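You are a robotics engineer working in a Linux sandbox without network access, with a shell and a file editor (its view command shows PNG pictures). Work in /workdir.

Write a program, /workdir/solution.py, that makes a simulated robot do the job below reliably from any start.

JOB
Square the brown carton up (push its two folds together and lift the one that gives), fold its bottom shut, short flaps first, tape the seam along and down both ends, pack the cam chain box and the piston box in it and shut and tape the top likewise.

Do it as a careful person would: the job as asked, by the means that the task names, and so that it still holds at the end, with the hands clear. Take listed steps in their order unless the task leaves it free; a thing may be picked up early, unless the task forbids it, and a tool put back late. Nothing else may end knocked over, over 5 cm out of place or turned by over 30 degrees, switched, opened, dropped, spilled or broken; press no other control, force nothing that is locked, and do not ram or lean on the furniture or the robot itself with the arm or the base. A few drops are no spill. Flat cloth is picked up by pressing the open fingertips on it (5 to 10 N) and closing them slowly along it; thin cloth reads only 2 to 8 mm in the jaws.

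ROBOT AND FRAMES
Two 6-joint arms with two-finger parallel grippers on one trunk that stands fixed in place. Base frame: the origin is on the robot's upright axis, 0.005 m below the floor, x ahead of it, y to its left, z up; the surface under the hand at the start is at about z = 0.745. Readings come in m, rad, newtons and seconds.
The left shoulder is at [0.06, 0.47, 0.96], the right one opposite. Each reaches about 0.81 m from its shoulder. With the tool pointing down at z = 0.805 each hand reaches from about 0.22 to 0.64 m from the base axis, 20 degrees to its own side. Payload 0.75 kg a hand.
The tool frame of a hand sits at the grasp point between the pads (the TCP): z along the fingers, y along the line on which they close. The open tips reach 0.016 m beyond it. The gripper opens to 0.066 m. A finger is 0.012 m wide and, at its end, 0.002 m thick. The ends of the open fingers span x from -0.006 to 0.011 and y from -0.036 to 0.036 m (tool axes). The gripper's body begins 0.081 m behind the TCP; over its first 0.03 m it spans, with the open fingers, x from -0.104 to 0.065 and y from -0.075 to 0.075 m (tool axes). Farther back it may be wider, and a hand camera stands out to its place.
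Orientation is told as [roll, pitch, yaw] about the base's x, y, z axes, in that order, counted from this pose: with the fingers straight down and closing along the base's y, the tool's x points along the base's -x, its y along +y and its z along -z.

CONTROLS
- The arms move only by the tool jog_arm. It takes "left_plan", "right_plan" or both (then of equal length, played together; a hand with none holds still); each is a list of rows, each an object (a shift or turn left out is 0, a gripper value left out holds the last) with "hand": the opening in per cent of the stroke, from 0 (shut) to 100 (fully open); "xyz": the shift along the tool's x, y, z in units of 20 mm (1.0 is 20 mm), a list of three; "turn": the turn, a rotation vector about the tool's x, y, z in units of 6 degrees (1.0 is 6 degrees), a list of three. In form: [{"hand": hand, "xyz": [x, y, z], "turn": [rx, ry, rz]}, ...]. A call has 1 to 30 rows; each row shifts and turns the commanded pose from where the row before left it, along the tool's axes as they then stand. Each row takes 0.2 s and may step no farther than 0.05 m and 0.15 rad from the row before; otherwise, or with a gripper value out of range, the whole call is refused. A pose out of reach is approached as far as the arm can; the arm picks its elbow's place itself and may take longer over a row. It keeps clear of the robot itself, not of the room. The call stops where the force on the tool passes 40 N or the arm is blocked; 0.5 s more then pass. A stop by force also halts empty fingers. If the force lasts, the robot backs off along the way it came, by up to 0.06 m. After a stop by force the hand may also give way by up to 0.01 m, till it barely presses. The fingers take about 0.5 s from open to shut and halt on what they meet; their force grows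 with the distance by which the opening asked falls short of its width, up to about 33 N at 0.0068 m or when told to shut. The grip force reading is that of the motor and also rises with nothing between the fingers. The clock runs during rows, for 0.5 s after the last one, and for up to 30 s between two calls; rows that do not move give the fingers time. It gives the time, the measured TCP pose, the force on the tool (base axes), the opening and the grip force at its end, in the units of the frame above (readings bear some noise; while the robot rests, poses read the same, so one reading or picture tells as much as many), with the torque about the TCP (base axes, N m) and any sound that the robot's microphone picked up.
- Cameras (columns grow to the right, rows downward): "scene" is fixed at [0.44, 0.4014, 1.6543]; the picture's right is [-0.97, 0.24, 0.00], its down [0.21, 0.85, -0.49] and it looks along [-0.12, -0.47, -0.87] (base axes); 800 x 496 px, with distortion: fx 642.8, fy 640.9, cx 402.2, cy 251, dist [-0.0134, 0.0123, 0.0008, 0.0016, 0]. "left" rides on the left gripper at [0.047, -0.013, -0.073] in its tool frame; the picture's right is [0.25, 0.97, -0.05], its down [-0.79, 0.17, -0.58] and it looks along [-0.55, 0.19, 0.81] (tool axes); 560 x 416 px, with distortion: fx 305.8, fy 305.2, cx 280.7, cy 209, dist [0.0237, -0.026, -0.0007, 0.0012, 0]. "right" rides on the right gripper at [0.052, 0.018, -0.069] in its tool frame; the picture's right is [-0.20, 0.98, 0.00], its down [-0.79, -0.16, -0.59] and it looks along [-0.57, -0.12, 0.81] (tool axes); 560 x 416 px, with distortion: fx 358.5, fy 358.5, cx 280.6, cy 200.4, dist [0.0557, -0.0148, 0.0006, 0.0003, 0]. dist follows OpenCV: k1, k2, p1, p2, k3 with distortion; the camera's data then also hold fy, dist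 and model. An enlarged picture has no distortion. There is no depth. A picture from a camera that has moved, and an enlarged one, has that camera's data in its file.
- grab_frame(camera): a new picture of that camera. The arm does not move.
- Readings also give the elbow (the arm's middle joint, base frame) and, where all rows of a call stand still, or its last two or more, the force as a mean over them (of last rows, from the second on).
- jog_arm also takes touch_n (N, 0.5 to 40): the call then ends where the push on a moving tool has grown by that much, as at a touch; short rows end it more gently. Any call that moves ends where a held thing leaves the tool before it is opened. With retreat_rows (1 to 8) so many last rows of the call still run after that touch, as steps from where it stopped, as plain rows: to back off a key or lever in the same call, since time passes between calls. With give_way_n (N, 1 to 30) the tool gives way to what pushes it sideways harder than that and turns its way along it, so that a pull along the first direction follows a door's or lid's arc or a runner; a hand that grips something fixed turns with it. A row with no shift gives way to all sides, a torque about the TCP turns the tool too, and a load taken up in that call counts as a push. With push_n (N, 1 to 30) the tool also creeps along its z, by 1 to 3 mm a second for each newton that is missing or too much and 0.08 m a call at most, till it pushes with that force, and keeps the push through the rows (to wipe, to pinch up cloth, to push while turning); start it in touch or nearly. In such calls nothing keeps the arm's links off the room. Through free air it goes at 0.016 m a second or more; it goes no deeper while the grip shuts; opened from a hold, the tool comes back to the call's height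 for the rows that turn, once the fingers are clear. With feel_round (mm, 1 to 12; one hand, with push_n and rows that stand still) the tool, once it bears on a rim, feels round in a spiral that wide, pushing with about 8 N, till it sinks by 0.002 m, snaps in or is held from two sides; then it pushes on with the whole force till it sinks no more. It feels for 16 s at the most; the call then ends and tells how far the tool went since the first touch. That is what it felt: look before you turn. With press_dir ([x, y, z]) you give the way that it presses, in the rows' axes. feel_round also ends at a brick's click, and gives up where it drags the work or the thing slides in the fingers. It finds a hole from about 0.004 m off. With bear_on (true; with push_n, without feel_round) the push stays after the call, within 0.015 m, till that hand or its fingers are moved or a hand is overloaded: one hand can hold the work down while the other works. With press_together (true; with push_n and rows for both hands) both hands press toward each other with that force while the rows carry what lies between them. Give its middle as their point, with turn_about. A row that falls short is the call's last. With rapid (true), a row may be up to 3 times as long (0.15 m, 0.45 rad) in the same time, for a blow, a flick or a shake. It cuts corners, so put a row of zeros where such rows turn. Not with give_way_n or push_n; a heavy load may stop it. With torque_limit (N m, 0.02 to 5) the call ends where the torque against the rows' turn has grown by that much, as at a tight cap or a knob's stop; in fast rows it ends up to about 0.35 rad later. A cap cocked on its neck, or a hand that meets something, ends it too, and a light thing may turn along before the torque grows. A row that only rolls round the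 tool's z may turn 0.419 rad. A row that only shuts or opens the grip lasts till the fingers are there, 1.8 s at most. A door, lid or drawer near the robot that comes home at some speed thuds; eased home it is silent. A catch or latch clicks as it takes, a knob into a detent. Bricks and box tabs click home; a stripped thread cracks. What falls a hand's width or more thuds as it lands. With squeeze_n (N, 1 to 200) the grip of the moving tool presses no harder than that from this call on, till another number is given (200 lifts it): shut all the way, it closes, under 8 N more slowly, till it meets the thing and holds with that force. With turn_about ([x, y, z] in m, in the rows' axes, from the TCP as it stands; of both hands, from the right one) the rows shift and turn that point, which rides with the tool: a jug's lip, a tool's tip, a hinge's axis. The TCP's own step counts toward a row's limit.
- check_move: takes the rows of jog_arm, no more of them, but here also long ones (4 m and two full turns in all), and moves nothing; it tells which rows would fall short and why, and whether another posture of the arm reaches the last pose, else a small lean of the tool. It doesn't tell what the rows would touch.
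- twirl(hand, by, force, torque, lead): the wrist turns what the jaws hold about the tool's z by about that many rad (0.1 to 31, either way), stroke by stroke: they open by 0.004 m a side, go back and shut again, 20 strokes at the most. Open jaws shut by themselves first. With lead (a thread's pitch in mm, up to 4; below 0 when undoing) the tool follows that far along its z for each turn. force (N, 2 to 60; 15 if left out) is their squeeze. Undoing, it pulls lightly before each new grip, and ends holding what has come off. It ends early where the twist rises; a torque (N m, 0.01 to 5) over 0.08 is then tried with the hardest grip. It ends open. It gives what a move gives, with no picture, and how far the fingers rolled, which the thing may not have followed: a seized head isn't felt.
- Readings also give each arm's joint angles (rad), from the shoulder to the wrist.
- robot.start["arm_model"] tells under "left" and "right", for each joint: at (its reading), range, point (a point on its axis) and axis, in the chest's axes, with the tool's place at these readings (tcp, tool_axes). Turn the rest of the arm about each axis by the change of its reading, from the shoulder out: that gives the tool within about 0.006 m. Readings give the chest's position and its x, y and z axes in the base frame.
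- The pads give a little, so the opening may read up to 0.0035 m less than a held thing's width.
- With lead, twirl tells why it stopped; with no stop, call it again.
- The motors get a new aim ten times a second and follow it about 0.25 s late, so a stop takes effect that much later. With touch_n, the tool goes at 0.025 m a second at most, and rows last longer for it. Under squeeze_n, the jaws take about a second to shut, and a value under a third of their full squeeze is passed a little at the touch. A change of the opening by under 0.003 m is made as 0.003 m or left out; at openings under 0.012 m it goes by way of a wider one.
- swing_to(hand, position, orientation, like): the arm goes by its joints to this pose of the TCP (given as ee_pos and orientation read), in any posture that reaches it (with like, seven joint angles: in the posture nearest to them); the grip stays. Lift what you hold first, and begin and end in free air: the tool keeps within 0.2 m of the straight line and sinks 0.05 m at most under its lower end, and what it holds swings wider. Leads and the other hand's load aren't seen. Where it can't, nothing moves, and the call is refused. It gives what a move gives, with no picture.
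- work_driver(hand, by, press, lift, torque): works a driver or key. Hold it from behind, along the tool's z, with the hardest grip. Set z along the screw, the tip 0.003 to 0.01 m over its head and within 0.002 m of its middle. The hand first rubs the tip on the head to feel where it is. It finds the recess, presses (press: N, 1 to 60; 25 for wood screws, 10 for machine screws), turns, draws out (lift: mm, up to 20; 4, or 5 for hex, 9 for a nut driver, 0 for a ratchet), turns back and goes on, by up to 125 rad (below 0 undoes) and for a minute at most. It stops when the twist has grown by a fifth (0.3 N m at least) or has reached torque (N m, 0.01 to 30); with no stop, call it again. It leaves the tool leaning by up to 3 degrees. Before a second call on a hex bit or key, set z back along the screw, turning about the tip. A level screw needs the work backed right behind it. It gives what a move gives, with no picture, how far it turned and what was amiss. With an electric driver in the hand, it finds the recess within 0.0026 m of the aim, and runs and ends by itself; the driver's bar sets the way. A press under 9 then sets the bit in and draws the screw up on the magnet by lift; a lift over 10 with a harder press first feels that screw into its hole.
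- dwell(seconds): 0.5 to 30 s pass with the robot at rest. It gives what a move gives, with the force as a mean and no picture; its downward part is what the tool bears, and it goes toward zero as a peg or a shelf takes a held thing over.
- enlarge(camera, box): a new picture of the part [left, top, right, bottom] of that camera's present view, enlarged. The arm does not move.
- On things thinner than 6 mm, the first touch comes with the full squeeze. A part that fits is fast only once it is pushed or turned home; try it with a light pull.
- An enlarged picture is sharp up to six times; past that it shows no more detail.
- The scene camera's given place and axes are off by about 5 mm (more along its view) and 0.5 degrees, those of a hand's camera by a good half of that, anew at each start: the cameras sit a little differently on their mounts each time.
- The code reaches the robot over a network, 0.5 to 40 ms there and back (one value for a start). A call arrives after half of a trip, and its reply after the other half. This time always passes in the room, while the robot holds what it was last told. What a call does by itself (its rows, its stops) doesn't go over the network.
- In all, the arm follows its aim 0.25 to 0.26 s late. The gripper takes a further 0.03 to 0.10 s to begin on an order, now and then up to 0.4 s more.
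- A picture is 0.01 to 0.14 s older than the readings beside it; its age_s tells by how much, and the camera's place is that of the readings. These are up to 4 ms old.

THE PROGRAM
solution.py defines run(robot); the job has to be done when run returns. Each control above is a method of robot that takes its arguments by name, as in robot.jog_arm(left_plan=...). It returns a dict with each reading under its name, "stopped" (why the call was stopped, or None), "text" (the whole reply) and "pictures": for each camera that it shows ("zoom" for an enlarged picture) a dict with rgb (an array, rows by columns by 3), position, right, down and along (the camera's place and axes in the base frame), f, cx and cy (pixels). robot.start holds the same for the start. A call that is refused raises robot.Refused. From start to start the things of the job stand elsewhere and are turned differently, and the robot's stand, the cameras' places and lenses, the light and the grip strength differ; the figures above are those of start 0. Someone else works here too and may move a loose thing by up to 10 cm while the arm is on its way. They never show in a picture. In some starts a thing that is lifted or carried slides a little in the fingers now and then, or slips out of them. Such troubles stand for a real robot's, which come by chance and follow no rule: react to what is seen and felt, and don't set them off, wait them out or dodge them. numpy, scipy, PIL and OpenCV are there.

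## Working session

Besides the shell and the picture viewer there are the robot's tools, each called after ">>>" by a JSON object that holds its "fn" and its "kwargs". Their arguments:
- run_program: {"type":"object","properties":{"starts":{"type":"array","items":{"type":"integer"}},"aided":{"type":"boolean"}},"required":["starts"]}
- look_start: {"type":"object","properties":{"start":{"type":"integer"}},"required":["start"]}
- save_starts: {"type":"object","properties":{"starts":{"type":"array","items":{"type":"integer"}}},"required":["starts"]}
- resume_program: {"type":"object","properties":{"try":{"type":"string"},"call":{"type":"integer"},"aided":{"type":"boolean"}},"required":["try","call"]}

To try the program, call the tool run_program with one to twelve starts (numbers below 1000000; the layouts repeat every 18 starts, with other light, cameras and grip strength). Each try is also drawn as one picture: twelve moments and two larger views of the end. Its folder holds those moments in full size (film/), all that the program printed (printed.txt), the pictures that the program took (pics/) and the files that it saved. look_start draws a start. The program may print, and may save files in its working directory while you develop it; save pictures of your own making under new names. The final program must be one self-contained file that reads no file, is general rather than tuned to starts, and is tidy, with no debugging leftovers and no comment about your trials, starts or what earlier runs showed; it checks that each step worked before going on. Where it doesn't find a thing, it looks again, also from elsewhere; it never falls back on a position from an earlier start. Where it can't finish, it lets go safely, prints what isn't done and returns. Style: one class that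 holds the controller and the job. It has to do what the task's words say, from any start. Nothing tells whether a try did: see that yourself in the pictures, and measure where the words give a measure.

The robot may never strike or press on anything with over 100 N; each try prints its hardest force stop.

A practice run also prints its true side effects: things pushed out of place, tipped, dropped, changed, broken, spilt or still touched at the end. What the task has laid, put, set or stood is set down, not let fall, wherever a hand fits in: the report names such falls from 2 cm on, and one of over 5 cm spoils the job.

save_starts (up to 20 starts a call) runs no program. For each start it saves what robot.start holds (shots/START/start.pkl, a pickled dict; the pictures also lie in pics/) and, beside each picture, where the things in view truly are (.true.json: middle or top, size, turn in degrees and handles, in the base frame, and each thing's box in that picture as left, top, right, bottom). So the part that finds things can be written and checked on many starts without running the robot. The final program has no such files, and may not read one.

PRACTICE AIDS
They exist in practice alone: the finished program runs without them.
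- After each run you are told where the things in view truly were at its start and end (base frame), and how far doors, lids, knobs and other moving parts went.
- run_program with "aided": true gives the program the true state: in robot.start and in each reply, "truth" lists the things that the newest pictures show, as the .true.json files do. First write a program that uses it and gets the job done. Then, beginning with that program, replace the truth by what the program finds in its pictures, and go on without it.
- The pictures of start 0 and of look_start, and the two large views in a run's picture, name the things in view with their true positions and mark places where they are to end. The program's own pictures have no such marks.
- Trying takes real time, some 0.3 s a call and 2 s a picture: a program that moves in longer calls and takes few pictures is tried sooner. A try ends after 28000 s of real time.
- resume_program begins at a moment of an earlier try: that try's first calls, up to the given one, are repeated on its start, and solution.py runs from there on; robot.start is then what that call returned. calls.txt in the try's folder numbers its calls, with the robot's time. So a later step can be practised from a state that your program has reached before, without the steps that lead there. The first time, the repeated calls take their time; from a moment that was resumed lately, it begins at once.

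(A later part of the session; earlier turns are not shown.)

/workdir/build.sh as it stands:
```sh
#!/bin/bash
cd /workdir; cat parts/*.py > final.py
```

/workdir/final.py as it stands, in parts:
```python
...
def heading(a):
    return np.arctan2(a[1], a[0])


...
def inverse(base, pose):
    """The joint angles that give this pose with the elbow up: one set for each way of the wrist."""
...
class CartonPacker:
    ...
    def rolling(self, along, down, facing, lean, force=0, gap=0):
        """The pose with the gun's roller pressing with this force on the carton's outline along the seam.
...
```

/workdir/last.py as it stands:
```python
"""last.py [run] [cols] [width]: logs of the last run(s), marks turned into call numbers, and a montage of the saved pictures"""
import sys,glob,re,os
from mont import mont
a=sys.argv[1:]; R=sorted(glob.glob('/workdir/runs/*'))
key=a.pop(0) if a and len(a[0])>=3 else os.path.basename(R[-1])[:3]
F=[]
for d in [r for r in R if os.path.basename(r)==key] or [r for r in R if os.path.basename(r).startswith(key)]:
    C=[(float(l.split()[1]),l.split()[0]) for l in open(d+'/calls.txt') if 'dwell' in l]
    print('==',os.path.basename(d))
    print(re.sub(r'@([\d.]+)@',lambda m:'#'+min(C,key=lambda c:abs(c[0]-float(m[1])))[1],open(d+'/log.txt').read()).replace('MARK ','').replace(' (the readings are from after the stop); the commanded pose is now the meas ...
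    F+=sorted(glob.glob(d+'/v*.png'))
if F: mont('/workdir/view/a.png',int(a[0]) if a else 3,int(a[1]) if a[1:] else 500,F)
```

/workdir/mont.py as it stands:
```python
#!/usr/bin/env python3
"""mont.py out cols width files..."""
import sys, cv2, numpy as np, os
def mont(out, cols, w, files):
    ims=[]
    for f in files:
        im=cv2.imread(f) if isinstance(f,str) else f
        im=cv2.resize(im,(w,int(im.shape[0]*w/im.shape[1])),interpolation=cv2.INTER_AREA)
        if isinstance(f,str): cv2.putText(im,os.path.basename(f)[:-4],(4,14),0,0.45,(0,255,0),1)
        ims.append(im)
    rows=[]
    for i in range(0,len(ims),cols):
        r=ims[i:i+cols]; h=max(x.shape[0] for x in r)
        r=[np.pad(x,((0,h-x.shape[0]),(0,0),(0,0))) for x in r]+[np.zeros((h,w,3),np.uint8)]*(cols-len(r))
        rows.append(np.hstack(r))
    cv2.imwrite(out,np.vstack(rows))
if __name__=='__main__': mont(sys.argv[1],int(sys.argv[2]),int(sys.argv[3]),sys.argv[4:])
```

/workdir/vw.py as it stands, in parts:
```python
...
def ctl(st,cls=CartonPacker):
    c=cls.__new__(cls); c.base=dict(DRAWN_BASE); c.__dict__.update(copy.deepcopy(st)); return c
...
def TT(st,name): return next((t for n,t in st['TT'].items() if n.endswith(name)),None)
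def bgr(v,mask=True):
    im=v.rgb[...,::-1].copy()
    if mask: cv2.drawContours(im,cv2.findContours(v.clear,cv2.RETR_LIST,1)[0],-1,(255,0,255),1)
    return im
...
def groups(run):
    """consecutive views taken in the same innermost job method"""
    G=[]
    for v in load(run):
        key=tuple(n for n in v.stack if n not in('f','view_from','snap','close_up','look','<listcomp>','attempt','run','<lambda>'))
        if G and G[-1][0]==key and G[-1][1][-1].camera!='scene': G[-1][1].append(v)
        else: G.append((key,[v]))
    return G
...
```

```bash
cd /workdir && cat dev.py launcher.py vw.py t_grip.py brief.py; ls runs | tail -30; df -h /workdir | tail -1
```

```text
"""Dev subclass: truth, logs, resume."""
import sys,os,glob,pickle,traceback,copy,time,re
from final import *
import final
np.set_printoptions(precision=4,suppress=True,linewidth=200)
A=vec; D=DEG
fm=lambda v,n=0:'('+' '.join(f'{x:.{n}f}' for x in v).replace('-0 ','0 ')+')'
def loadall(f):
    f=open(f,'rb'); o=[]
    while True:
        try: o.append(pickle.load(f))
        except EOFError: return o
def true_carton(TT):
    L,Rr=TT['brown carton left wall'],TT['brown carton right wall']; l,r=A(*L['centre']),A(*Rr['centre'])
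    return (l+r)/2,unit(r-l),-unit(A(*L['axis'])),min(L['time'],Rr['time'])
def tblock(t): return A(*t['centre']),rot(Z*t['yaw']*D),A(*t['size'])/2
def stack(): return [f.name for f in traceback.extract_stack()]
LOCAL=('robot','reply','DRY','n','stop','verbose','giveup','fails','skip')
class Spy:
    def __init__(s,robot,c): s._r,s._c=robot,c; s.start,s.Refused=robot.start,robot.Refused
    def __getattr__(s,n):
        def f(**k): r=getattr(s._r,n)(**k); s._c.jot(r); return r
        return f
class Stop(Exception): pass
class Dev(CartonPacker):
    stage=0; sub=(); skip=(); gauge=np.zeros(3); prev={}; inmove=False; snd=''; verbose=(); stop=None; giveup=3; fails=0; line=''
    def __init__(s,robot,**opt):
        sys.stdout=open('log.txt','w',buffering=1); s.DRY='dry' in os.getcwd(); s.start=int(os.getcwd().split('start')[-1]); s.TT={}; s.n=0; s.low={}
        if s.DRY: robot.c=s
        if robot.start['time_s']==0: s.pics0=robot.start['pictures']; super().__init__(Spy(robot,s)); s.jot(robot.start)
        elif s.DRY: super().__init__(robot); s.__dict__.update(robot.state); s.skip=s.sub
        else:
            for d in sorted(glob.glob(f'/workdir/runs/*start{s.start}/marks.pkl'))[::-1]:
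                m=[t for t in loadall(d) if abs(robot.start['time_s']-t['reply']['time_s'])<3 and max(abs(A(*robot.start[h+'_ee_pos'])-t['reply'][h+'_ee_pos']).max() for h in HANDS)<.006]
                if m: break
            else: raise KeyError('no state')
            sp=Spy(robot,s); sp.start=dict(robot.start,pictures=pickle.load(open(d.replace('marks','start'),'rb'))); super().__init__(sp); s.__dict__.update(m[-1]); s.skip=s.sub; print('from',d.split('/')[-2])
        s.__dict__.pop('pics0',0); pickle.dump(s.robot.start['pictures'],open('start.pkl','wb')); s.__dict__.update(opt)
    def jot(s,r):
        for t in r.get('truth',[]): s.TT[t['name']]=dict(t,time=r.get('time_s',s.reply['time_s']))
    def take_reply(s,r):
        super().take_reply(r); s.snd+=''.join(l for l in r['text'].splitlines() if 'heard' in l)
        if s.DRY: s.sounds+='rip snap'
        for h,why,m,a in re.findall(r'(left|right) hand out of reach.*?\(row \d+: (.*?); short by ([\d.]+) m and ([\d.]+)',r['text']):
            f=[f for f in traceback.extract_stack() if 'final' in f.filename and f.name[:4] not in('move','play','take','trav','<lam')][-1]; s.line+=f' SHORT:{h[0]}:{f.name}{f.lineno}:{why.split()[-1]}:{float(m)*1e3:.0f}:{float(a):.2f}'
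    def T(s,name): return next((t for n,t in s.TT.items() if n.endswith(name)),None)
    def dump(s): return dict({k:copy.deepcopy(v) for k,v in s.__dict__.items() if k not in LOCAL},reply={a:b for a,b in s.reply.items() if a not in('pictures','truth')})
    def heard(s): o=s.snd.replace('heard:','').replace(' ','').replace('rip','r').replace(',',''); s.snd=''; return o
    def mark(s,tag):
        s.dwell(.5); low=' '.join(f'{k}:{v*1e3:.0f}' for k,v in s.low.items() if v<.006); s.low={}
        pickle.dump(s.dump(),open('marks.pkl','ab'))
        print('MARK',tag,f"@{s.reply['time_s']}@",s.change(),s.line,s.heard(),low and 'LOW '+low); s.line=''
        if tag==s.stop: raise Stop
    def state(s):
        if s.DRY or 'brown carton right wall' not in s.TT or 'brown carton left wall' not in s.TT: return ''
        g=lambda n:(lambda t:f"{t['now']:.0f}" if t else '-')(s.TT.get('brown carton '+n))
        return f"w{g('left wall')} "+' '.join(k[0]+'['+' '.join(g(f'{n} {k} flap') for n in ('left','right','front','back'))+']' for k in ('bottom','top'))
    def change(s):
        a=re.findall(r'w\S+|.\[.*?\]',s.state().replace('-0 ','0 ').replace('-0]','0]')); o=[x for x in a if x not in getattr(s,'was',[])]; s.was=a; return ' '.join(o)
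    def show(s,tag='',hands=HANDS):
        if not s.DRY: print(' ',tag,' '.join(h[0]+fm(s.lag(h)@np.c_[s.u,s.v,Z]*1e3)+f'{s.force(h):.0f}N' for h in hands),s.change(),s.heard())
    def play(s,paths,grip=None):
        for st in zip(*paths.values()) if s.DRY else ():
            q=dict(s.goal,**dict(zip(paths,st)))
            for h in paths:
                dq=q[h]-s.prev.get(h,q[h]); s.prev[h]=q[h]; (tcp,R),pts,ax=chain(s.base[h],q[h]); G=weight_torque(s.base[h],q[h])+jacobian(s.base[h],q[h]).T@A(0,0,-9.81*s.load[h][0],0,0,0)
                tau=np.clip(dq/.001,-1,1)*(A(.4,1.3,1.25,.1,.3,.1)+.19*abs(G))*(1-.22*np.sign(dq*G)); k=f'{h[0]}.F'+'tm'[s.inmove]
                if dq[2]<0 or q[h][2]>1.3: s.low[k]=min(s.low.get(k,9),(40-norm(np.linalg.solve(np.hstack([np.cross(ax,pts[3]-pts),ax])[:3,:3],tau[:3])))/1e3)
                for k,g in zip([*s.blocks,'arm','fore','column'],s.clearances(h,q[h],s.arm_balls(OTHER[h],q[OTHER[h]]))):
                    if k not in ('carton','table','left clutter') and not(k in('gun',*BOXES) and {'take_gun','put_gun_back','pick_box','park_box'}&set(stack())): k=h[0]+'.'+k.split()[0]; s.low[k]=min(s.low.get(k,9),g)
        super().play(paths,grip)
    def move(s,ways,**kw):
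        s.inmove=True
        try: super().move(ways,**kw)
        finally: s.inmove=False
        if set(s.verbose)&set(stack()):
            f=[f for f in traceback.extract_stack() if not f.name.startswith('move')][-1]; s.show(f'{f.lineno}'+(s.gun_state() if s.load['right'][0] and not s.DRY else ''),tuple(ways))
    def travel(s,h,way,**kw):
        if s.DRY and not s.entries(h,way):
            for p in way[::1+len(way)//8]: sys.stderr.write(f"{fm(p[0]*1e3)} {norm(p[0]-.2*p[1][:,2]-SHOULDER[h]):.3f} {' '.join(fm(q[3:]/D) for q in inverse(s.base[h],p))}\n")
        super().travel(h,way,**kw)
    def pic(s,v,name):
        if not s.DRY: cv2.imwrite(f'v{s.n:02d}_{name}.png',v.rgb[...,::-1]); s.n+=1
    def view_from(s,cam,picture):
        v=super().view_from(cam,picture)
        if not s.DRY and picture is not s.robot.start['pictures']['scene']:
            pickle.dump((dict(vars(v),**{k:cv2.imencode('.png',getattr(v,k),(16,1))[1] for k in ('rgb','filled','clear')}),s.dump(),stack()[-12:]),open('views.pkl','ab'))
        return v
    def true_pose(s,name):
        if name!='carton': t=s.T(name); return t and (A(*t['centre']),t['yaw']*D)
        if 'brown carton right wall' in s.TT and 'brown carton left wall' in s.TT: m,u,_,_=true_carton(s.TT); return m,heading(u)
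    def err(s,name):
        t=s.true_pose(name); m,a=(s.middle,heading(s.u)) if name=='carton' else (s.blocks[name][0],heading(s.blocks[name][1][:,0]))
        return fm([*(m-t[0]-s.gauge)*1e3,wrap(2*(a-t[1]))/2/D]) if t else ''
    def match(s,name,*a,**k):
        r=super().match(name,*a,**k); s.line+=f' {name[:3]}{r[1]*100:.0f}'; return r
    def note(s,name,*a,**k):
        ok=super().note(name,*a,**k)
        if ok: s.line+=s.err(name)+(fm([s.corner,*s.folds[0]]) if name=='carton' and s.corner>5 else '')
        return ok
    def take_stock(s,*a):
        t=time.process_time(); super().take_stock(*a); s.line+=f' x{s.bench_x*1e3:.0f} z{s.table*1e3:.0f} {time.process_time()-t:.0f}s'
        if s.true_pose('carton'): s.gauge=s.middle-s.true_pose('carton')[0]
    def note_grip(s,V):
        f=super().note_grip(V); H=s.gun_in_hand; s.line+=f' {f*100:.0f}'+s.gun_state()+s.heard()
        if s.T('gun'):
            T=s.true_grasp(); e=H[0]+H[1]@ROLLER-T[0]-T[1]@ROLLER
            if abs(e).max()>.007: s.line+='E'+fm(e*1e3)
        return f
    def tape_shows(s,V): r=super().tape_shows(V); s.line+=' tape'+fm(r*100); return r
    def attempt(s,action,*a):
        def f():
            try: action(*a)
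            except (RuntimeError,s.robot.Refused) as e:
                if 'withdraw' in stack() and 'reach' in str(e): raise
                if s.DRY: raise Exception(e) from e
                print('FAIL',[f'{f.name}:{f.lineno}' for f in traceback.extract_tb(e.__traceback__) if 'final' in f.filename and f.name[:4] not in('move','<lam')],s.line,end=' '); s.line=''; s.middle is None or s.show(); s.fails+=1
                s.pic(s.snap('scene'),'fail')
                if s.fails>=s.giveup: print(e); s.pic(s.snap('left'),'l'); s.pic(s.snap('right'),'r'); raise Stop
                raise
        return super().attempt(f)
    def stages(s):
        def wrapped(i,action,tag):
            def f(): s.stage=i; s.sub=s.skip; action(); s.sub=s.skip=(); s.mark(tag)
            return f
        return [[(w,d,wrapped(i,a,NAMES[i] if a==S[-1][2] else w.split()[0])) for w,d,a in S] for i,S in enumerate(super().stages())][s.stage:]
    def run(s):
        try: super().run(); s.mark('end')
        except Stop: pass
    def true_grasp(s):
        G=s.T('gun'); p,R=s.pose('right'); g=(A(*G['centre'])+s.gauge-p)@R; d=(A(*G['centre'])-G['handles'][0])@R; z=unit(np.cross(d,-Y)); x=rot(z*-np.arctan2(.0175,.094))@unit(d)
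        return g,np.column_stack([x,np.cross(z,x),z])
    def gun_state(s):
        G=s.T('gun')
        if not G: return ''
        p,R=s.pose('right'); c,Rg=composed((p,R),s.true_grasp()); m,u,t,_=true_carton(s.TT); u=unit(level(u)); r=c+Rg@ROLLER-m-s.gauge; dd=(A(*G['centre'])-G['handles'][0])@R
        d,w=np.arctan2(-dd[1],np.hypot(dd[0],dd[2]))/D-10.5,np.arctan2(dd[2],dd[0])/D
        return fm(A(r@u,r@np.cross(Z,u),r[2]-HALF_HEIGHT)*1e3)+(f'd{d:.0f}s{w:.0f}' if max(abs(d),abs(w))>5 else '')
NAMES='survey square up1 short1 tape1 side up2 packC packP short2 tape2'.split()
def substep(n):
    def f(s,*a):
        if n in s.skip: s.skip=tuple(x for x in s.skip if x!=n); return
        getattr(CartonPacker,n)(s,*a)
        if 'clear_hands' not in stack(): s.sub+=(n,); s.mark(n)
    setattr(Dev,n,f)
for n in ('open_folds','fold_long_flaps','take_gun','tape_seam','put_gun_back'): substep(n)
class Dry(Dev):
    """kinematics only"""
    def press_down(s,*a,**k): pass
    def find_grip(s): pass
    def confirm(s,*a): pass
    def note(s,*a,**k): return True
    def is_packed(s,n): s.views_of('carton'); s.flip=not getattr(s,'flip',0); return not s.flip
    def tape_shows(s,V): return np.ones(1)
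    def look(s,h,*a):
        r=super().look(h,*a)
        if not r: s.low['nolook.'+h[0]]=0
        return r
    def view_from(s,*a): return None
    def close_up(s,*a): return None
    def opening(s,h): return {'pick_box':.051,'take_gun':.022}.get(sys._getframe(1).f_code.co_name) or (h in s.carried and (.022 if h=='right' else .051)) or super().opening(h)
def start(robot,cls=Dev,**opt): return (Dry if 'dry' in os.getcwd() else cls)(robot,**opt)
import sys; sys.path.insert(0,'/workdir')
from dev import *
def run(robot): start(robot,giveup=6).run()
"""recorded views: load(run) -> list of (view, state, stack); ctl(state) -> controller"""
import os; os.system('/workdir/build.sh')
from dev import *
from mont import mont
def load(run):
    o=[]
    for v,st,stack in loadall(glob.glob(f'/workdir/runs/{run}*/views.pkl')[0] if '_' not in run else f'/workdir/runs/{run}/views.pkl'):
        v=SimpleNamespace(**v)
        for k in ('rgb','filled','clear'): setattr(v,k,cv2.imdecode(getattr(v,k),-1))
        v.st,v.stack,v.edges,v.near=st,stack,None,.33; o.append(v)
    return o
def ctl(st,cls=CartonPacker):
    c=cls.__new__(cls); c.base=dict(DRAWN_BASE); c.__dict__.update(copy.deepcopy(st)); return c
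def marks(run): return loadall(f'/workdir/runs/{run}/marks.pkl')
def TT(st,name): return next((t for n,t in st['TT'].items() if n.endswith(name)),None)
def bgr(v,mask=True):
    im=v.rgb[...,::-1].copy()
    if mask: cv2.drawContours(im,cv2.findContours(v.clear,cv2.RETR_LIST,1)[0],-1,(255,0,255),1)
    return im
def dots(im,v,P,col=(0,255,0),k=1,o=0):
    for p in ((project(v,P)[0]-o+.5)*k-.5).round().astype(int):
        if 0<=p[0]<im.shape[1] and 0<=p[1]<im.shape[0]: im[p[1],p[0]]=col
    return im
def ortho(v,o,a,b,w,h,res):
    xs,ys=np.meshgrid(np.arange(-w,w,res),np.arange(-h,h,res)); px=project(v,o+xs[...,None]*a+ys[...,None]*b)[0].astype('f4')
    im=cv2.remap(v.rgb[...,::-1],px[...,0],px[...,1],cv2.INTER_CUBIC)
    for t in np.arange(-.3,.3,.01):
        n=round(t*100); L=10 if n%5==0 else 4
        cv2.line(im,(round((t+w)/res),0),(round((t+w)/res),L),(0,255,0)); cv2.line(im,(0,round((t+h)/res)),(L,round((t+h)/res)),(0,255,0))
        if n%5==0: cv2.putText(im,str(n),(round((t+w)/res),22),0,.35,(0,255,0)); cv2.putText(im,str(n),(12,round((t+h)/res)),0,.35,(0,255,0))
    return im
def surveyed(run):
    V=[v for v in load(run) if 'survey' in v.stack]; st=marks(run)[0]; c=ctl(st)
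    for v in V: c.locate(v)
    return V,st,c
def draw(v,shape=None,edges=True):
    im=bgr(v,False)
    if edges: im[edge_distances(v).min(0)==0]=(255,255,0)
    if shape is not None:
        sh,way,w,sl=sighted(v,shape); e=project(v,shape[0][sh,:2])[0]; near,cl=support(v,e[:,0],way,2.2*sl); e[:,0]=2*e[:,0]-e[:,1]
        for (a,b),n,c in zip(e,near,cl):
            if c: cv2.line(im,(a*16).astype(int),(b*16).astype(int),(0,255,0) if n>0 else (0,0,255),1,8,4)
    return im
def groups(run):
    """consecutive views taken in the same innermost job method"""
    G=[]
    for v in load(run):
        key=tuple(n for n in v.stack if n not in('f','view_from','snap','close_up','look','<listcomp>','attempt','run','<lambda>'))
        if G and G[-1][0]==key and G[-1][1][-1].camera!='scene': G[-1][1].append(v)
        else: G.append((key,[v]))
    return G
def crop(im,v,p,r):
    u,d=project(v,p); w=int(r*v.focal[0]/d); return cv2.getRectSubPix(im,(2*w,int(1.5*w)),tuple(map(float,u)))
def stock(run):
    """calibrated survey of a run: controller, above, aslant, points (cached)"""
    V=[v for v in load(run) if 'survey' in v.stack]; V=V[:[v.camera for v in V].index('scene')+1]; c=ctl(V[-1].st,Dev); c.DRY=False; c.line=''
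    top=[v for v in V if 'overview' in v.stack or v.camera=='scene']; rest=[v for v in V if not any(v is t for t in top)]; f=f'/tmp/cal_{run}.pkl'
    if not os.path.exists(f): P=c.calibrate(top+rest); pickle.dump((P,c.offset,c.base,c.mount,[(v.eye,v.axes) for v in V]),open(f,'wb'))
    P,c.offset,c.base,c.mount,E=pickle.load(open(f,'rb'))
    for v,e in zip(V,E): v.eye,v.axes=e
    return c,top,rest,P
"""sequential replay of find_grip: per run, roller error across the seam (gun z) at the near end, for variants"""
from vw import *
def fitv(c,views,mode):
    tool, grip = c.pose("right"), composed(c.gun_in_hand, (GUN_GRIP, np.eye(3)))
    in_hand=lambda ch: composed(nudged(grip, ch), (-GUN_GRIP, np.eye(3)))
    shape=lambda ch: c.among_others("gun", placed(gun_shape(), composed(tool, in_hand(ch))))
    spread=vec(.003,.002,.0015,.04,0,.06); best,bf=None,0
    for pry in (0,-10,10):
        ch=refine(views,shape,vec(0,0,0,0,0,pry*DEG),spread); f=agreement(views,shape(ch))
        if f>bf+.02: best,bf=ch,f
        if bf>.8: break
    c.gun_in_hand=in_hand(best); return bf
for run in sys.argv[1:]:
    G=[g for k,g in groups(run) if 'find_grip' in k]; R=[]; H=None; F=[]
    for g,nx in zip(G,G[1:]):
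        c=ctl(g[-1].st,Dev); T=c.true_grasp(); g[0].near,g[0].clear=.15,cv2.erode(g[0].filled//255,np.ones((7,7)),borderValue=0)
        e=lambda H:(H[0]+H[1]@ROLLER-T[0]-T[1]@ROLLER)*1e3
        sh=c.among_others('gun',placed(gun_shape(),composed(c.pose('right'),c.gun_in_hand))); seen=0
        for v in g[1:]: s,_,w,_=sighted(v,sh); seen+=w@lookup(v.clear,project(v,sh[0][s,0])[0])
        if nx[0].st['reply']['time_s']-c.reply['time_s']>100: continue
        if (c.pose('right')[0]-c.middle)@c.u>-.1: H=None; F.append([*e(nx[0].st['gun_in_hand'])[1:],seen]); continue
        if H is not None: c.gun_in_hand=H
        f=fitv(c,g,0); H=c.gun_in_hand; R.append([*e(nx[0].st['gun_in_hand'])[1:],*e(H)[1:],f*100,seen])
    R=np.array(R); F=np.array(F); r=lambda a:f'{a.min():.0f}..{a.max():.0f}'
    print(run,'far z',r(F[:,1]),'seen',r(F[:,2]),'| near old y',r(R[:,0]),'z',r(R[:,1]),'planar y',r(R[:,2]),'z',r(R[:,3]),'fit',r(R[:,4]),'seen',r(R[:,5]),flush=True)
"""brief.py RUN: only troubles, repeats, weak fits and tape figures"""
import sys,re,subprocess
for l in subprocess.run(['python3','last.py',*sys.argv[1:]],capture_output=True,text=True).stdout.splitlines():
    w=l.split()[0] if l.strip() else ''
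    S=re.findall(r'SHORT:(\S+)',l)
    if S: print('SHORT',*S[:4],end=' ')
    if w=='==': print('\n'+l,end=' ')
    elif w in('FAIL','>','Not','The'): print('\n ' if w!='>' else '',l.strip()[:260],end=' ')
    elif w=='survey': print(re.search(r'x\d+ z\d+',l)[0],end=' ')
    elif w=='tape_seam':
        G=re.findall(r'(\d+)\((-?\d+) (-?\d+) (-?\d+)\)(?:d(-?\d+)s(-?\d+))?',l); m=lambda k:max((int(g[k] or 0) for g in G),key=abs,default=0)
        print(f"[seam{l.split()[1]} n{len(G)} fit{min((int(g[0]) for g in G),default=0)} v{m(2)} d{m(4)} s{m(5)}{'' if 'snap' in l else ' NOSNAP'}]",end=' ')
    elif w in('tape1','tape2'): t=re.search(r'tape\((.*)\)',l)[1].split(); print(f'{w}({min(map(float,t[:12])):.0f};',*t[12:],end=') ')
    elif w not in('take_gun','put_gun_back','fold_long_flaps','open_folds','end'): print(w[:2] if w in('setting','placing') else w+l.split()[1],end=' ')
print()
071_start14
072_start12
073_start14
074_start12
074_start14
074_start5
075_start12
075_start14
075_start5
076_start0
076_start1
076_start2
076_start3
077_start0
077_start1
077_start2
077_start4
077_start6
077_start7
078_start2
079_start2
080_start10
080_start11
080_start13
080_start15
080_start16
080_start17
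080_start2
080_start8
080_start9
/dev/vda        252G  6.5G   75G   8% /
```

```bash
cd /workdir && python3 last.py 080_start8 | cut -c1-700; cat last.py | head -40; ls runs/080_start8 | head -30; cat runs/080_start8/printed.txt | tail -30 | cut -c1-400
```

```text
== 080_start8
survey #80 w2 b[0 0 0 0] t[0 0 0 0]  car77 car92(-4 -3 -2 -0) gun89(-6 -3 -2 -1) cam83 cam83(0 -4 -1 -0) pis29 pis48 pis45 pis40 pis37 pis85 pis32 pis29(-2 -4 0 -2) lea99 x395 z748 15s  
setting #106   pis92 pis91(3 0 0 -1) pis93  
setting #131   cam88 cam88(4 0 0 -1) cam87  
placing #151   car85 car88(1 1 0 -1)  
placing #170   car75 car86(2 1 0 -1)  
open_folds #202 w95  car94  
square #218 w78  car93 car34 car37 car93 car93 car69(2 1 0 -0)(78 0 0 -1 1)  
up1 #242 w89  car94 car90 car42(1 0 1 -0)(89 1 -1 0 0)  
short1 #262 b[91 90 0 0] t[0 0 1 0]  car95 car89 car80 car76(0 0 1 -0)(89 1 92 0 92)  
placing #284 w88  car93 car87(-1 1 1 -0)(88 0 92 0 92)  
fold_long_flaps #310 b[91 90 90 90] t[0 0 0 1]  car88 car82 car52 car56 car72 car82(0 0 1 -1)(89 90 90 90 90)  
take_gun #327   gun90(-3 0 0 -1) gun92  
FAIL ['shut_and_tape:1631 tape_seam:1602 play:628']  79(170 3 29)d-0s5    l(1 0 3)3N r(0 0 2)5N b[91 90 87 88] 
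  > a move was stopped (stopped in row 10 (right hand): the held thing left the tool; the commanded pose is now the measured one).
fold_long_flaps #377 b[91 90 90 90] t[0 0 1 2]  car65 car43 car91 car78 car65(0 0 1 -0)(88 52 91 53 91) car82 car84 car58 car60 car74 car84(0 0 1 -0)(88 90 90 90 90)  
FAIL ['shut_and_tape:1630 take_gun:1523 find:1051']  gun0 gun38 gun0 gun41 gun0 gun40    l(5 -2 19)18N r(0 1 2)15N  
  > the gun is not to be seen.
placing #439 b[90 90 53 53] t[0 0 1 1]  car67 car47 car89 car75 car67(0 0 1 -0)(88 52 92 54 92) car93 car90 car41 car91 car78 car66(-1 0 1 -0)(88 53 90 53 91)  
fold_long_flaps #463 b[90 90 90 90]  car80 car84 car61 car60 car71 car84(0 0 1 -0)(88 90 90 90 90)  
FAIL ['shut_and_tape:1630 take_gun:1523 find:1051']  gun0 gun39 gun0 gun42 gun0 gun44    l(6 -1 19)18N r(0 1 1)15N  
  > the gun is not to be seen.
placing #525 b[90 90 53 53]  car67 car44 car89 car74 car67(-1 0 1 -0)(88 52 91 54 92) car88 car87 car42 car87 car75 car65(0 0 1 -0)(88 53 91 53 92)  
fold_long_flaps #551 b[90 90 90 90] t[0 0 0 2]  car81 car84 car60 car58 car75 car84(0 1 1 -0)(88 90 90 90 90)  
FAIL ['shut_and_tape:1630 take_gun:1523 find:1051']  gun0 gun37 gun0 gun41 gun0 gun37    l(6 -1 19)18N r(0 1 0)15N  
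  > the gun is not to be seen.
Not done: shutting and taping the bottom; laying it on its side; standing it top up; packing the cam chain box; packing the piston box; folding the top's short flaps; shutting and taping the top.
end #598 b[90 90 53 53] t[0 0 1 1]  car65 car43 car88 car73 car65(-1 0 1 -0)(88 53 91 54 92)  
"""last.py [run] [cols] [width]: logs of the last run(s), marks turned into call numbers, and a montage of the saved pictures"""
import sys,glob,re,os
from mont import mont
a=sys.argv[1:]; R=sorted(glob.glob('/workdir/runs/*'))
key=a.pop(0) if a and len(a[0])>=3 else os.path.basename(R[-1])[:3]
F=[]
for d in [r for r in R if os.path.basename(r)==key] or [r for r in R if os.path.basename(r).startswith(key)]:
    C=[(float(l.split()[1]),l.split()[0]) for l in open(d+'/calls.txt') if 'dwell' in l]
    print('==',os.path.basename(d))
    print(re.sub(r'@([\d.]+)@',lambda m:'#'+min(C,key=lambda c:abs(c[0]-float(m[1])))[1],open(d+'/log.txt').read()).replace('MARK ','').replace(' (the readings are from after the stop); the commanded pose is now the measured one','').replace('Trouble: ','  > ').replace("', '",' ').replace('-0.00','0').replace('0.00','0').replace('1.00','1'),end='')
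    F+=sorted(glob.glob(d+'/v*.png'))
if F: mont('/workdir/view/a.png',int(a[0]) if a else 3,int(a[1]) if a[1:] else 500,F)
calls.txt
film
film.png
log.txt
marks.pkl
pics
printed.txt
solution.py
start.pkl
v00_fail.png
v01_fail.png
v02_fail.png
v03_fail.png
views.pkl
```

```bash
cd /workdir && python3 - <<'E'
from vw import *
G=groups('080_start8')
for i,(k,g) in enumerate(G):
    if 'take_gun' in k: print(i,k[-4:],[v.camera for v in g],g[0].st['reply']['time_s'],TT(g[-1].st,'gun'))
E
```

```text
24 ('take_gun', 'find', 'views_of', 'stack') ['right', 'scene'] 641.9 {'name': 'red tape gun', 'centre': [0.489, -0.483, 0.779], 'size': [0.307, 0.125, 0.058], 'yaw': 31.0, 'tilt': 0, 'foot_top_z': [0.75, 0.808], 'handles': [[0.417, -0.546, 0.779]], 'time': 641.9}
25 ('shut_and_tape', 'take_gun', 'confirm', 'stack') ['right', 'scene'] 648.9 {'name': 'red tape gun', 'centre': [0.489, -0.483, 0.779], 'size': [0.307, 0.125, 0.058], 'yaw': 31.0, 'tilt': 0, 'foot_top_z': [0.75, 0.808], 'handles': [[0.417, -0.546, 0.779]], 'time': 648.9}
31 ('take_gun', 'find', 'views_of', 'stack') ['right', 'scene'] 787.5 {'name': 'red tape gun', 'centre': [0.704, -0.369, 0.799], 'size': [0.307, 0.125, 0.058], 'yaw': 123.0, 'tilt': 90, 'foot_top_z': [0.686, 0.913], 'handles': [[0.755, -0.447, 0.782]], 'time': 787.5}
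32 ('take_gun', 'find', 'views_of', 'stack') ['right', 'scene'] 789.6 {'name': 'red tape gun', 'centre': [0.704, -0.369, 0.799], 'size': [0.307, 0.125, 0.058], 'yaw': 123.0, 'tilt': 90, 'foot_top_z': [0.686, 0.913], 'handles': [[0.755, -0.447, 0.782]], 'time': 789.6}
33 ('take_gun', 'find', 'overview', 'stack') ['right', 'right'] 799.4 {'name': 'red tape gun', 'centre': [0.704, -0.369, 0.799], 'size': [0.307, 0.125, 0.058], 'yaw': 123.0, 'tilt': 90, 'foot_top_z': [0.686, 0.913], 'handles': [[0.755, -0.447, 0.782]], 'time': 789.6}
34 ('take_gun', 'find', 'views_of', 'stack') ['right', 'scene'] 817.0 {'name': 'red tape gun', 'centre': [0.704, -0.369, 0.799], 'size': [0.307, 0.125, 0.058], 'yaw': 123.0, 'tilt': 90, 'foot_top_z': [0.686, 0.913], 'handles': [[0.755, -0.447, 0.782]], 'time': 817.0}
35 ('take_gun', 'find', 'overview', 'stack') ['right', 'right'] 827.0 {'name': 'red tape gun', 'centre': [0.704, -0.369, 0.799], 'size': [0.307, 0.125, 0.058], 'yaw': 123.0, 'tilt': 90, 'foot_top_z': [0.686, 0.913], 'handles': [[0.755, -0.447, 0.782]], 'time': 817.0}
43 ('take_gun', 'find', 'views_of', 'stack') ['right', 'scene'] 989.7 {'name': 'red tape gun', 'centre': [0.704, -0.369, 0.799], 'size': [0.307, 0.125, 0.058], 'yaw': 123.0, 'tilt': 90, 'foot_top_z': [0.686, 0.913], 'handles': [[0.755, -0.447, 0.782]], 'time': 989.7}
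44 ('take_gun', 'find', 'views_of', 'stack') ['right', 'scene'] 992.0 {'name': 'red tape gun', 'centre': [0.704, -0.369, 0.799], 'size': [0.307, 0.125, 0.058], 'yaw': 123.0, 'tilt': 90, 'foot_top_z': [0.686, 0.913], 'handles': [[0.755, -0.447, 0.782]], 'time': 992.0}
45 ('take_gun', 'find', 'overview', 'stack') ['right', 'right'] 1001.6 {'name': 'red tape gun', 'centre': [0.704, -0.369, 0.799], 'size': [0.307, 0.125, 0.058], 'yaw': 123.0, 'tilt': 90, 'foot_top_z': [0.686, 0.913], 'handles': [[0.755, -0.447, 0.782]], 'time': 992.0}
46 ('take_gun', 'find', 'views_of', 'stack') ['right', 'scene'] 1019.3 {'name': 'red tape gun', 'centre': [0.704, -0.369, 0.799], 'size': [0.307, 0.125, 0.058], 'yaw': 123.0, 'tilt': 90, 'foot_top_z': [0.686, 0.913], 'handles': [[0.755, -0.447, 0.782]], 'time': 1019.3}
47 ('take_gun', 'find', 'overview', 'stack') ['right', 'right'] 1029.3 {'name': 'red tape gun', 'centre': [0.704, -0.369, 0.799], 'size': [0.307, 0.125, 0.058], 'yaw': 123.0, 'tilt': 90, 'foot_top_z': [0.686, 0.913], 'handles': [[0.755, -0.447, 0.782]], 'time': 1019.3}
55 ('take_gun', 'find', 'views_of', 'stack') ['right', 'scene'] 1193.2 {'name': 'red tape gun', 'centre': [0.704, -0.369, 0.799], 'size': [0.307, 0.125, 0.058], 'yaw': 123.0, 'tilt': 90, 'foot_top_z': [0.686, 0.913], 'handles': [[0.755, -0.447, 0.782]], 'time': 1193.2}
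56 ('take_gun', 'find', 'views_of', 'stack') ['right', 'scene'] 1195.3 {'name': 'red tape gun', 'centre': [0.704, -0.369, 0.799], 'size': [0.307, 0.125, 0.058], 'yaw': 123.0, 'tilt': 90, 'foot_top_z': [0.686, 0.913], 'handles': [[0.755, -0.447, 0.782]], 'time': 1195.3}
57 ('take_gun', 'find', 'overview', 'stack') ['right', 'right'] 1205.0 {'name': 'red tape gun', 'centre': [0.704, -0.369, 0.799], 'size': [0.307, 0.125, 0.058], 'yaw': 123.0, 'tilt': 90, 'foot_top_z': [0.686, 0.913], 'handles': [[0.755, -0.447, 0.782]], 'time': 1195.3}
58 ('take_gun', 'find', 'views_of', 'stack') ['right', 'scene'] 1222.7 {'name': 'red tape gun', 'centre': [0.704, -0.369, 0.799], 'size': [0.307, 0.125, 0.058], 'yaw': 123.0, 'tilt': 90, 'foot_top_z': [0.686, 0.913], 'handles': [[0.755, -0.447, 0.782]], 'time': 1222.7}
59 ('take_gun', 'find', 'overview', 'stack') ['right', 'right'] 1232.7 {'name': 'red tape gun', 'centre': [0.704, -0.369, 0.799], 'size': [0.307, 0.125, 0.058], 'yaw': 123.0, 'tilt': 90, 'foot_top_z': [0.686, 0.913], 'handles': [[0.755, -0.447, 0.782]], 'time': 1222.7}
```

View /workdir/runs/080_start8/v01_fail.png

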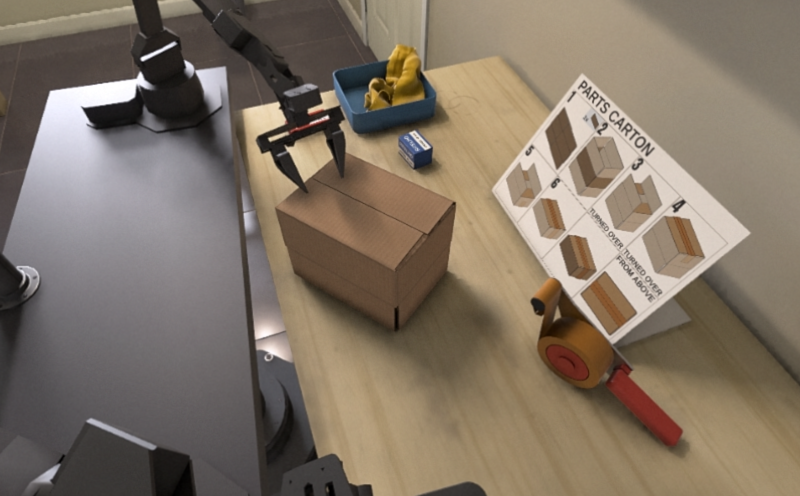

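```bash
cd /workdir && sed -n 322,342p runs/080_start8/calls.txt | cut -c1-260; python3 - <<'E'
from vw import *
G=groups('080_start8')
for i in range(25,30):
    k,g=G[i]; r=g[-1].st['reply']; print(i,k[-3:],[v.camera for v in g],r['time_s'],r['right_opening'],r['right_grip_force'],TT(g[-1].st,'gun')['centre'])
ims=[bgr(v,False) for v in G[26][1]]+[bgr(G[27][1][0],False)]
for i,im in enumerate(ims): cv2.imwrite(f'/tmp/i{i}.png',im)
mont('view/a.png',2,600,[f'/tmp/i{i}.png' for i in range(len(ims))])
E
grep -l "left the tool" runs/*/log.txt; grep -h -B1 "left the tool" runs/077_start4/log.txt | cut -c1-300
```

```text
322 651.6 s jog_arm
323 652.3 s jog_arm
324 654.3 s jog_arm
325 660.8 s jog_arm
326 662.1 s jog_arm
327 663.1 s dwell
328 667.1 s jog_arm
329 667.1 s grab_frame
330 667.2 s grab_frame
331 667.2 s enlarge
332 672.2 s jog_arm
333 673.0 s swing_to
334 673.7 s swing_to
335 673.7 s grab_frame
336 675.3 s dwell
337 676.0 s swing_to
338 676.8 s swing_to
339 677.5 s jog_arm
340 678.4 s jog_arm
341 679.5 s jog_arm
342 686.0 s jog_arm
25 ('take_gun', 'confirm', 'stack') ['right', 'scene'] 648.9 0.053 0.1 [0.489, -0.483, 0.779]
26 ('tape_seam', 'find_grip', 'stack') ['right', 'left', 'scene'] 667.1 0.0218 32.9 [0.599, -0.269, 1.065]
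27 ('<module>', 'work_through', 'stack') ['scene'] 673.7 0.0 18.7 [0.704, -0.369, 0.799]
28 ('find', 'views_of', 'stack') ['left', 'right', 'scene'] 710.2 0.066 0.1 [0.704, -0.369, 0.799]
29 ('fold_long_flaps', 'confirm', 'stack') ['left', 'right', 'scene'] 730.2 0.066 0.0 [0.704, -0.369, 0.799]
runs/076_start0/log.txt
runs/077_start4/log.txt
runs/080_start8/log.txt
FAIL ['pack:1273', 'lay_in:1259', 'pick_box:1198', 'play:627']  cam93 cam93(1 0 0 -0) cam90    l(1 0 0)1N r(0 0 0)4N  
Trouble: a move was stopped (stopped in row 5 (left hand): the held thing left the tool; the commanded pose is now the measured one).
```

View /workdir/view/a.png

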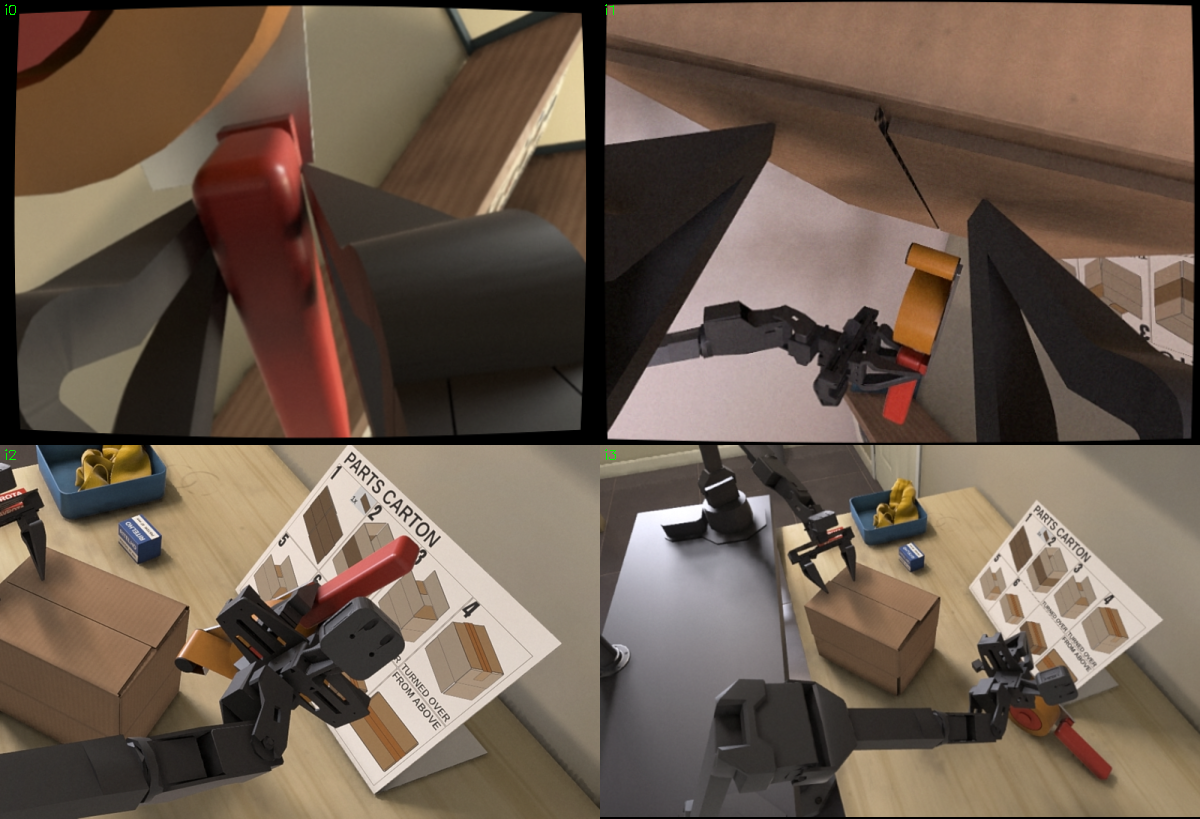

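```bash
cd /workdir && grep -h -B1 "left the tool" runs/076_start0/log.txt | cut -c1-300; for s in 10 13 15; do python3 last.py 080_start$s | grep -A1 -E "^(==|FAIL|tape_seam)" | grep -v -E "^(--|put_gun|survey)" | cut -c1-900; done
```

```text
FAIL ['park_box:1210', 'play:610']  car88(0 0 0 -1) cam79(4 -1 0 -0) cam90    l(0 -1 -0)10N r(0 0 0)2N  
Trouble: a move was stopped (stopped in row 9 (left hand): the held thing left the tool; the commanded pose is now the measured one).
FAIL ['park_box:1210', 'play:610']  car88(0 0 0 -1) cam77(3 0 0 -0) cam89    l(1 0 0)2N r(0 0 0)2N  
Trouble: a move was stopped (stopped in row 9 (left hand): the held thing left the tool; the commanded pose is now the measured one).
== 080_start10
tape_seam #363   89(165 6 31) 90(136 6 -41) 90(136 2 -39)r 92(136 1 -8)r 87(131 1 28) 90(108 2 11)r 89(-149 -1 13)rrrrrrrrrrr 91(-137 0 -13)r 89(-135 3 -37) 88(-136 5 -43) 90(-136 4 -41) 89(-135 7 -45)r 88(-151 7 -30) snap 
FAIL ['shut_and_tape:1631 tape_seam:1618 stick:1584']  88(165 11 20) 87(135 1 -38)r 86(136 1 -10) 86(137 -1 -14) 84(132 1 26)r 86(108 -2 11)r 87(-150 -1 10)rrrrrrrrrr 84(-137 -1 -11) 83(-136 0 -12) 85(-137 0 -15) 83(-137 0 -14) 84(-137 -1 -14) 85(-136 2 -13) 86(-137 0 -15) 86(-137 1 -14) 84(-137 2 -15) 86(-138 3 -13)    l(5 -1 20)14N r(-1 -3 0)26N t[96 92 90 90] 
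  > the tape does not stick.
FAIL ['set_down:1693 put_gun_back:1543 travel:760 play:628']     l(0 0 0)2N r(0 0 0)15N  
  > a move was stopped (stopped in row 2 (right hand): the force on the tool passed its limit at 40 N).
FAIL ['set_down:1693 put_gun_back:1543 travel:760 play:628']     l(0 0 0)3N r(0 0 0)17N  
  > a move was stopped (stopped in row 3 (right hand): the force on the tool passed its limit at 40 N).
FAIL ['find:1042 views_of:1037 look:827 travel:750']     l(1 -1 1)8N r(0 0 0)17N  
  > the right hand has no way to [ 0.42 -0.28  1.04].
FAIL ['find:1042 views_of:1037 look:827 travel:750']     l(1 -1 1)7N r(0 0 0)18N  
  > the right hand has no way to [ 0.42 -0.28  1.04].
FAIL ['play:628']     l(0 0 0)2N r(0 0 1)22N  
a move was stopped (stopped in row 2 (right hand): the force on the tool passed its limit at 40 N)
== 080_start13
FAIL ['shut_and_tape:1631 tape_seam:1606 stick:1584']  89(167 5 26)d-1s8 88(137 14 -41)d1s11 90(137 7 -39)d2s13 87(131 11 4)d0s15rr 80(131 -1 27)d-0s14 86(110 -8 11)d-0s14 86(108 -3 11)d-1s14 85(110 -3 11)d-1s14 86(114 -4 11)d-1s14 86(112 -6 12)d-1s13 84(111 -5 11)d-1s14    l(6 -2 18)15N r(3 -3 21)7N  
  > the tape does not stick.
FAIL ['shut_and_tape:1631 tape_seam:1618 stick:1580 play:628']  90(166 0 28)d-1s7 91(136 9 -41)d0s9 89(136 2 -36)d1s10r 88(135 4 -5)d1s11r 80(128 4 25)d0s12E(1 1 8) 84(111 -7 11)d-1s12r SHORT:r:roll_on1590:posture:7:0.04 80(-124 10 9)d0s10rrrrrrrrrrr 80(-92 14 12)d8s8rE(0 -2 -9) 77(-83 5 12)d21s3rrE(-1 -2 -10)    l(0 0 0)3N r(-1 0 1)6N  
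  > a move was stopped (stopped in row 4 (right hand): the arm was blocked; the commanded pose is now the measured one).
tape_seam #658   91(168 -2 29)d-1s6 91(136 5 -41)d0s8 91(136 2 -34)d0s9r 90(135 1 -4)d1s8r 78(129 0 29)d0s8 83(111 -7 11)d-0s7r 77(-148 -1 16)d-1s6rrrrrrrrrrr 74(-137 -1 -19)d-4s5rE(3 -4 -7) 79(-138 6 -45)d-4s5E(4 -8 -8) 73(-136 6 -47) 79(-137 4 -43)d-5s4 75(-137 6 -49)d-6s4 78(-136 5 -49)d-8s4 80(-135 9 -41)d-9s2r 75(-150 14 -27)d-8s3 snap 
tape_seam #979   87(168 2 26)d-1s7 86(136 -2 -39)d0s8 86(137 -1 -38)d1s8r 93(136 1 -4)d0s8r 78(132 -1 27)d0s8 86(111 -6 11)d-0s7r 77(-149 -1 14)d-1s6rrrrrrrrrrr 76(-135 -2 -19)d-4s5 77(-137 2 -13)d-6s5E(3 -5 -8) 81(-137 20 -28)d-10s10 80(-132 0 3)d-10s10 82(-136 -7 -22)d-14s9r 81(-136 -7 -45)d-17s9r 77(-147 -1 -30)d-16s8 snap 
== 080_start15
FAIL ['shut_and_tape:1631 tape_seam:1618 stick:1584']  85(165 3 26) 85(136 7 -43)r 83(136 4 -10)d0s5 77(127 -1 23)r 82(106 2 11)r 75(-147 -3 8)rrrrrrrrrrr 80(-137 5 -12) 81(-136 6 -17) 80(-136 10 -12)rE(0 0 -7) 81(-135 24 -41)E(1 0 -15) 80(-136 32 -43) 78(-134 24 -47)E(0 0 -9) 78(-135 30 -41) 75(-135 25 -45) 81(-134 25 -43)E(0 0 -16) 85(-136 36 -46) 75(-135 26 -46)    l(4 -4 22)15N r(-2 0 -1)20N t[0 0 0 0] 
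  > the tape does not stick.
FAIL ['shut_and_tape:1631 tape_seam:1618 stick:1584']  83(165 6 28) 89(136 1 -41) 89(136 0 -39)r 89(136 2 -11)rr 81(133 0 22) 88(110 -1 11)r 80(-147 -2 7)rrrrrrrrrrr 81(-136 -1 -17)E(-1 4 -18) 80(-135 21 0)E(1 4 -13) 81(-135 20 -11) 82(-136 12 -17)rE(1 2 -14) 84(-134 26 -37) 78(-135 16 -46)E(0 0 -13) 80(-135 29 -44) 79(-135 20 -42)E(0 0 -17) 81(-136 35 -43) 79(-136 23 -47) 81(-136 21 -52)E(0 0 -16)    l(4 -3 22)15N r(-3 1 1)14N t[0 0 2 0] 
  > the tape does not stick.
tape_seam #745   89(166 8 31) 92(136 -1 -42) 91(137 0 -42)r 88(136 1 -11) 90(136 0 -22)r 81(131 -1 23) 87(112 1 11)r 83(-147 0 11)rrrrrrrrrrr 78(-136 2 -14)r 81(-136 5 -39)rE(-1 -1 -8) 91(-143 14 -31) snap 
tape_seam #1051 t[94 91 90 90]  84(167 4 30) 88(136 4 -42) 88(137 2 -40)r 85(136 1 -10)d1s5rr 80(129 0 23)d0s6 89(109 1 11)d-0s5r 81(-147 0 9)rrrrrrrrrrr 77(-136 -2 -15) 77(-136 0 -20)r 82(-138 1 -50)r 84(-141 5 -31) snap 
```

```bash
cd /workdir && cat > t_sw.py <<'E'
from vw import *
for run in sys.argv[1:]:
  G=[g for k,g in groups(run) if 'find_grip' in k]
  for g in (G[0],G[-1]):
    c=ctl(g[-1].st); print(run,c.posture,fm(c.middle*1e3),round(heading(c.u)/D),c.reply['right_grip_force'],fm(c.offset['right']/D,1))
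    near=np.interp(c.middle[2], (0.783, 0.83), (64, 73)); e=HALF_LENGTH
    for s in (-5,0,8,15):
        inside=rot(-Y*s*D)@GUN_IN_TOOL.T; c.gun_in_hand=-inside@GUN_GRIP,inside; o=''
        for a in [(0.012,0,0,8,5),(-.055,0,0,8,5),(-.085,0,0,8,5),(.009-e,0,0,8,5),(-e,0,30,35,0,.014),(-e,.015,90,near,4),(-e,.043,90,near,4),(-e,.038,90,30,3)]:
            Q=[q-c.offset['right'] for q in inverse(c.base['right'],c.rolling(*a)) if q[4]<0]; o+=fm(Q[0][2:5]/D) if Q else '(-)'
        print(' ',s,o)
E
python3 t_sw.py 080_start13 080_start10
```

```text
080_start13 bottom up (395 -70 880) -46 21.0 (0.2 0.2 0.3 3.0 -3.7 1.3)
  -5 (118 6 -28)(115 26 -31)(112 34 -33)(110 40 -35)(96 55 -40)(88 55 -49)(88 52 -51)(103 45 -46)
  0 (116 12 -20)(113 36 -24)(111 44 -27)(108 50 -30)(93 66 -40)(84 63 -52)(85 61 -53)(101 55 -43)
  8 (112 33 -9)(109 61 -17)(106 68 -21)(104 73 -25)(94 72 -42)(85 67 -55)(85 66 -57)(102 62 -44)
  15 (108 94 -5)(104 94 -16)(102 95 -20)(99 96 -24)(95 78 -44)(85 71 -59)(86 70 -60)(103 67 -45)
080_start13 top up (398 -73 797) -46 20.8 (0.2 0.2 0.3 3.0 -3.7 1.3)
  -5 (124 3 -44)(121 19 -45)(119 25 -46)(116 31 -47)(102 45 -49)(88 55 -46)(88 52 -48)(107 39 -55)
  0 (123 6 -36)(120 23 -38)(118 30 -39)(115 37 -40)(100 54 -46)(84 64 -48)(84 62 -49)(105 46 -51)
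  8 (121 13 -23)(118 35 -27)(115 43 -29)(112 50 -31)(102 60 -47)(85 69 -51)(85 67 -52)(107 52 -51)
  15 (118 28 -13)(114 54 -19)(112 62 -22)(109 68 -25)(103 66 -48)(86 74 -53)(86 72 -54)(109 57 -51)
080_start10 bottom up (344 -86 875) -50 33.4 (0.6 -0.1 -0.2 -1.2 -0.7 2.2)
  -5 (128 31 -37)(122 47 -43)(119 52 -46)(115 57 -48)(97 66 -53)(86 67 -59)(86 65 -61)(105 59 -57)
  0 (126 40 -31)(120 56 -38)(117 61 -41)(113 65 -44)(94 75 -53)(81 74 -62)(82 72 -63)(102 68 -56)
  8 (122 63 -23)(116 75 -33)(112 79 -37)(109 82 -40)(94 81 -55)(81 78 -66)(81 77 -67)(103 74 -57)
  15 (117 92 -21)(111 96 -31)(108 97 -36)(104 98 -39)(94 86 -58)(81 82 -69)(81 80 -70)(104 79 -58)
080_start10 top up (340 -88 791) -54 32.9 (0.6 -0.1 -0.2 -1.2 -0.7 2.2)
  -5 (134 31 -56)(127 44 -58)(123 49 -59)(118 53 -60)(99 63 -61)(80 74 -55)(80 72 -56)(103 58 -66)
  0 (133 37 -48)(126 50 -52)(122 55 -54)(117 59 -55)(96 70 -60)(75 82 -58)(75 80 -59)(102 65 -63)
  8 (130 49 -38)(123 62 -44)(119 67 -46)(114 71 -48)(96 76 -61)(75 86 -62)(75 85 -62)(103 71 -64)
  15 (127 64 -30)(120 76 -38)(116 81 -41)(111 84 -44)(97 81 -63)(75 90 -65)(75 89 -65)(103 75 -64)
```

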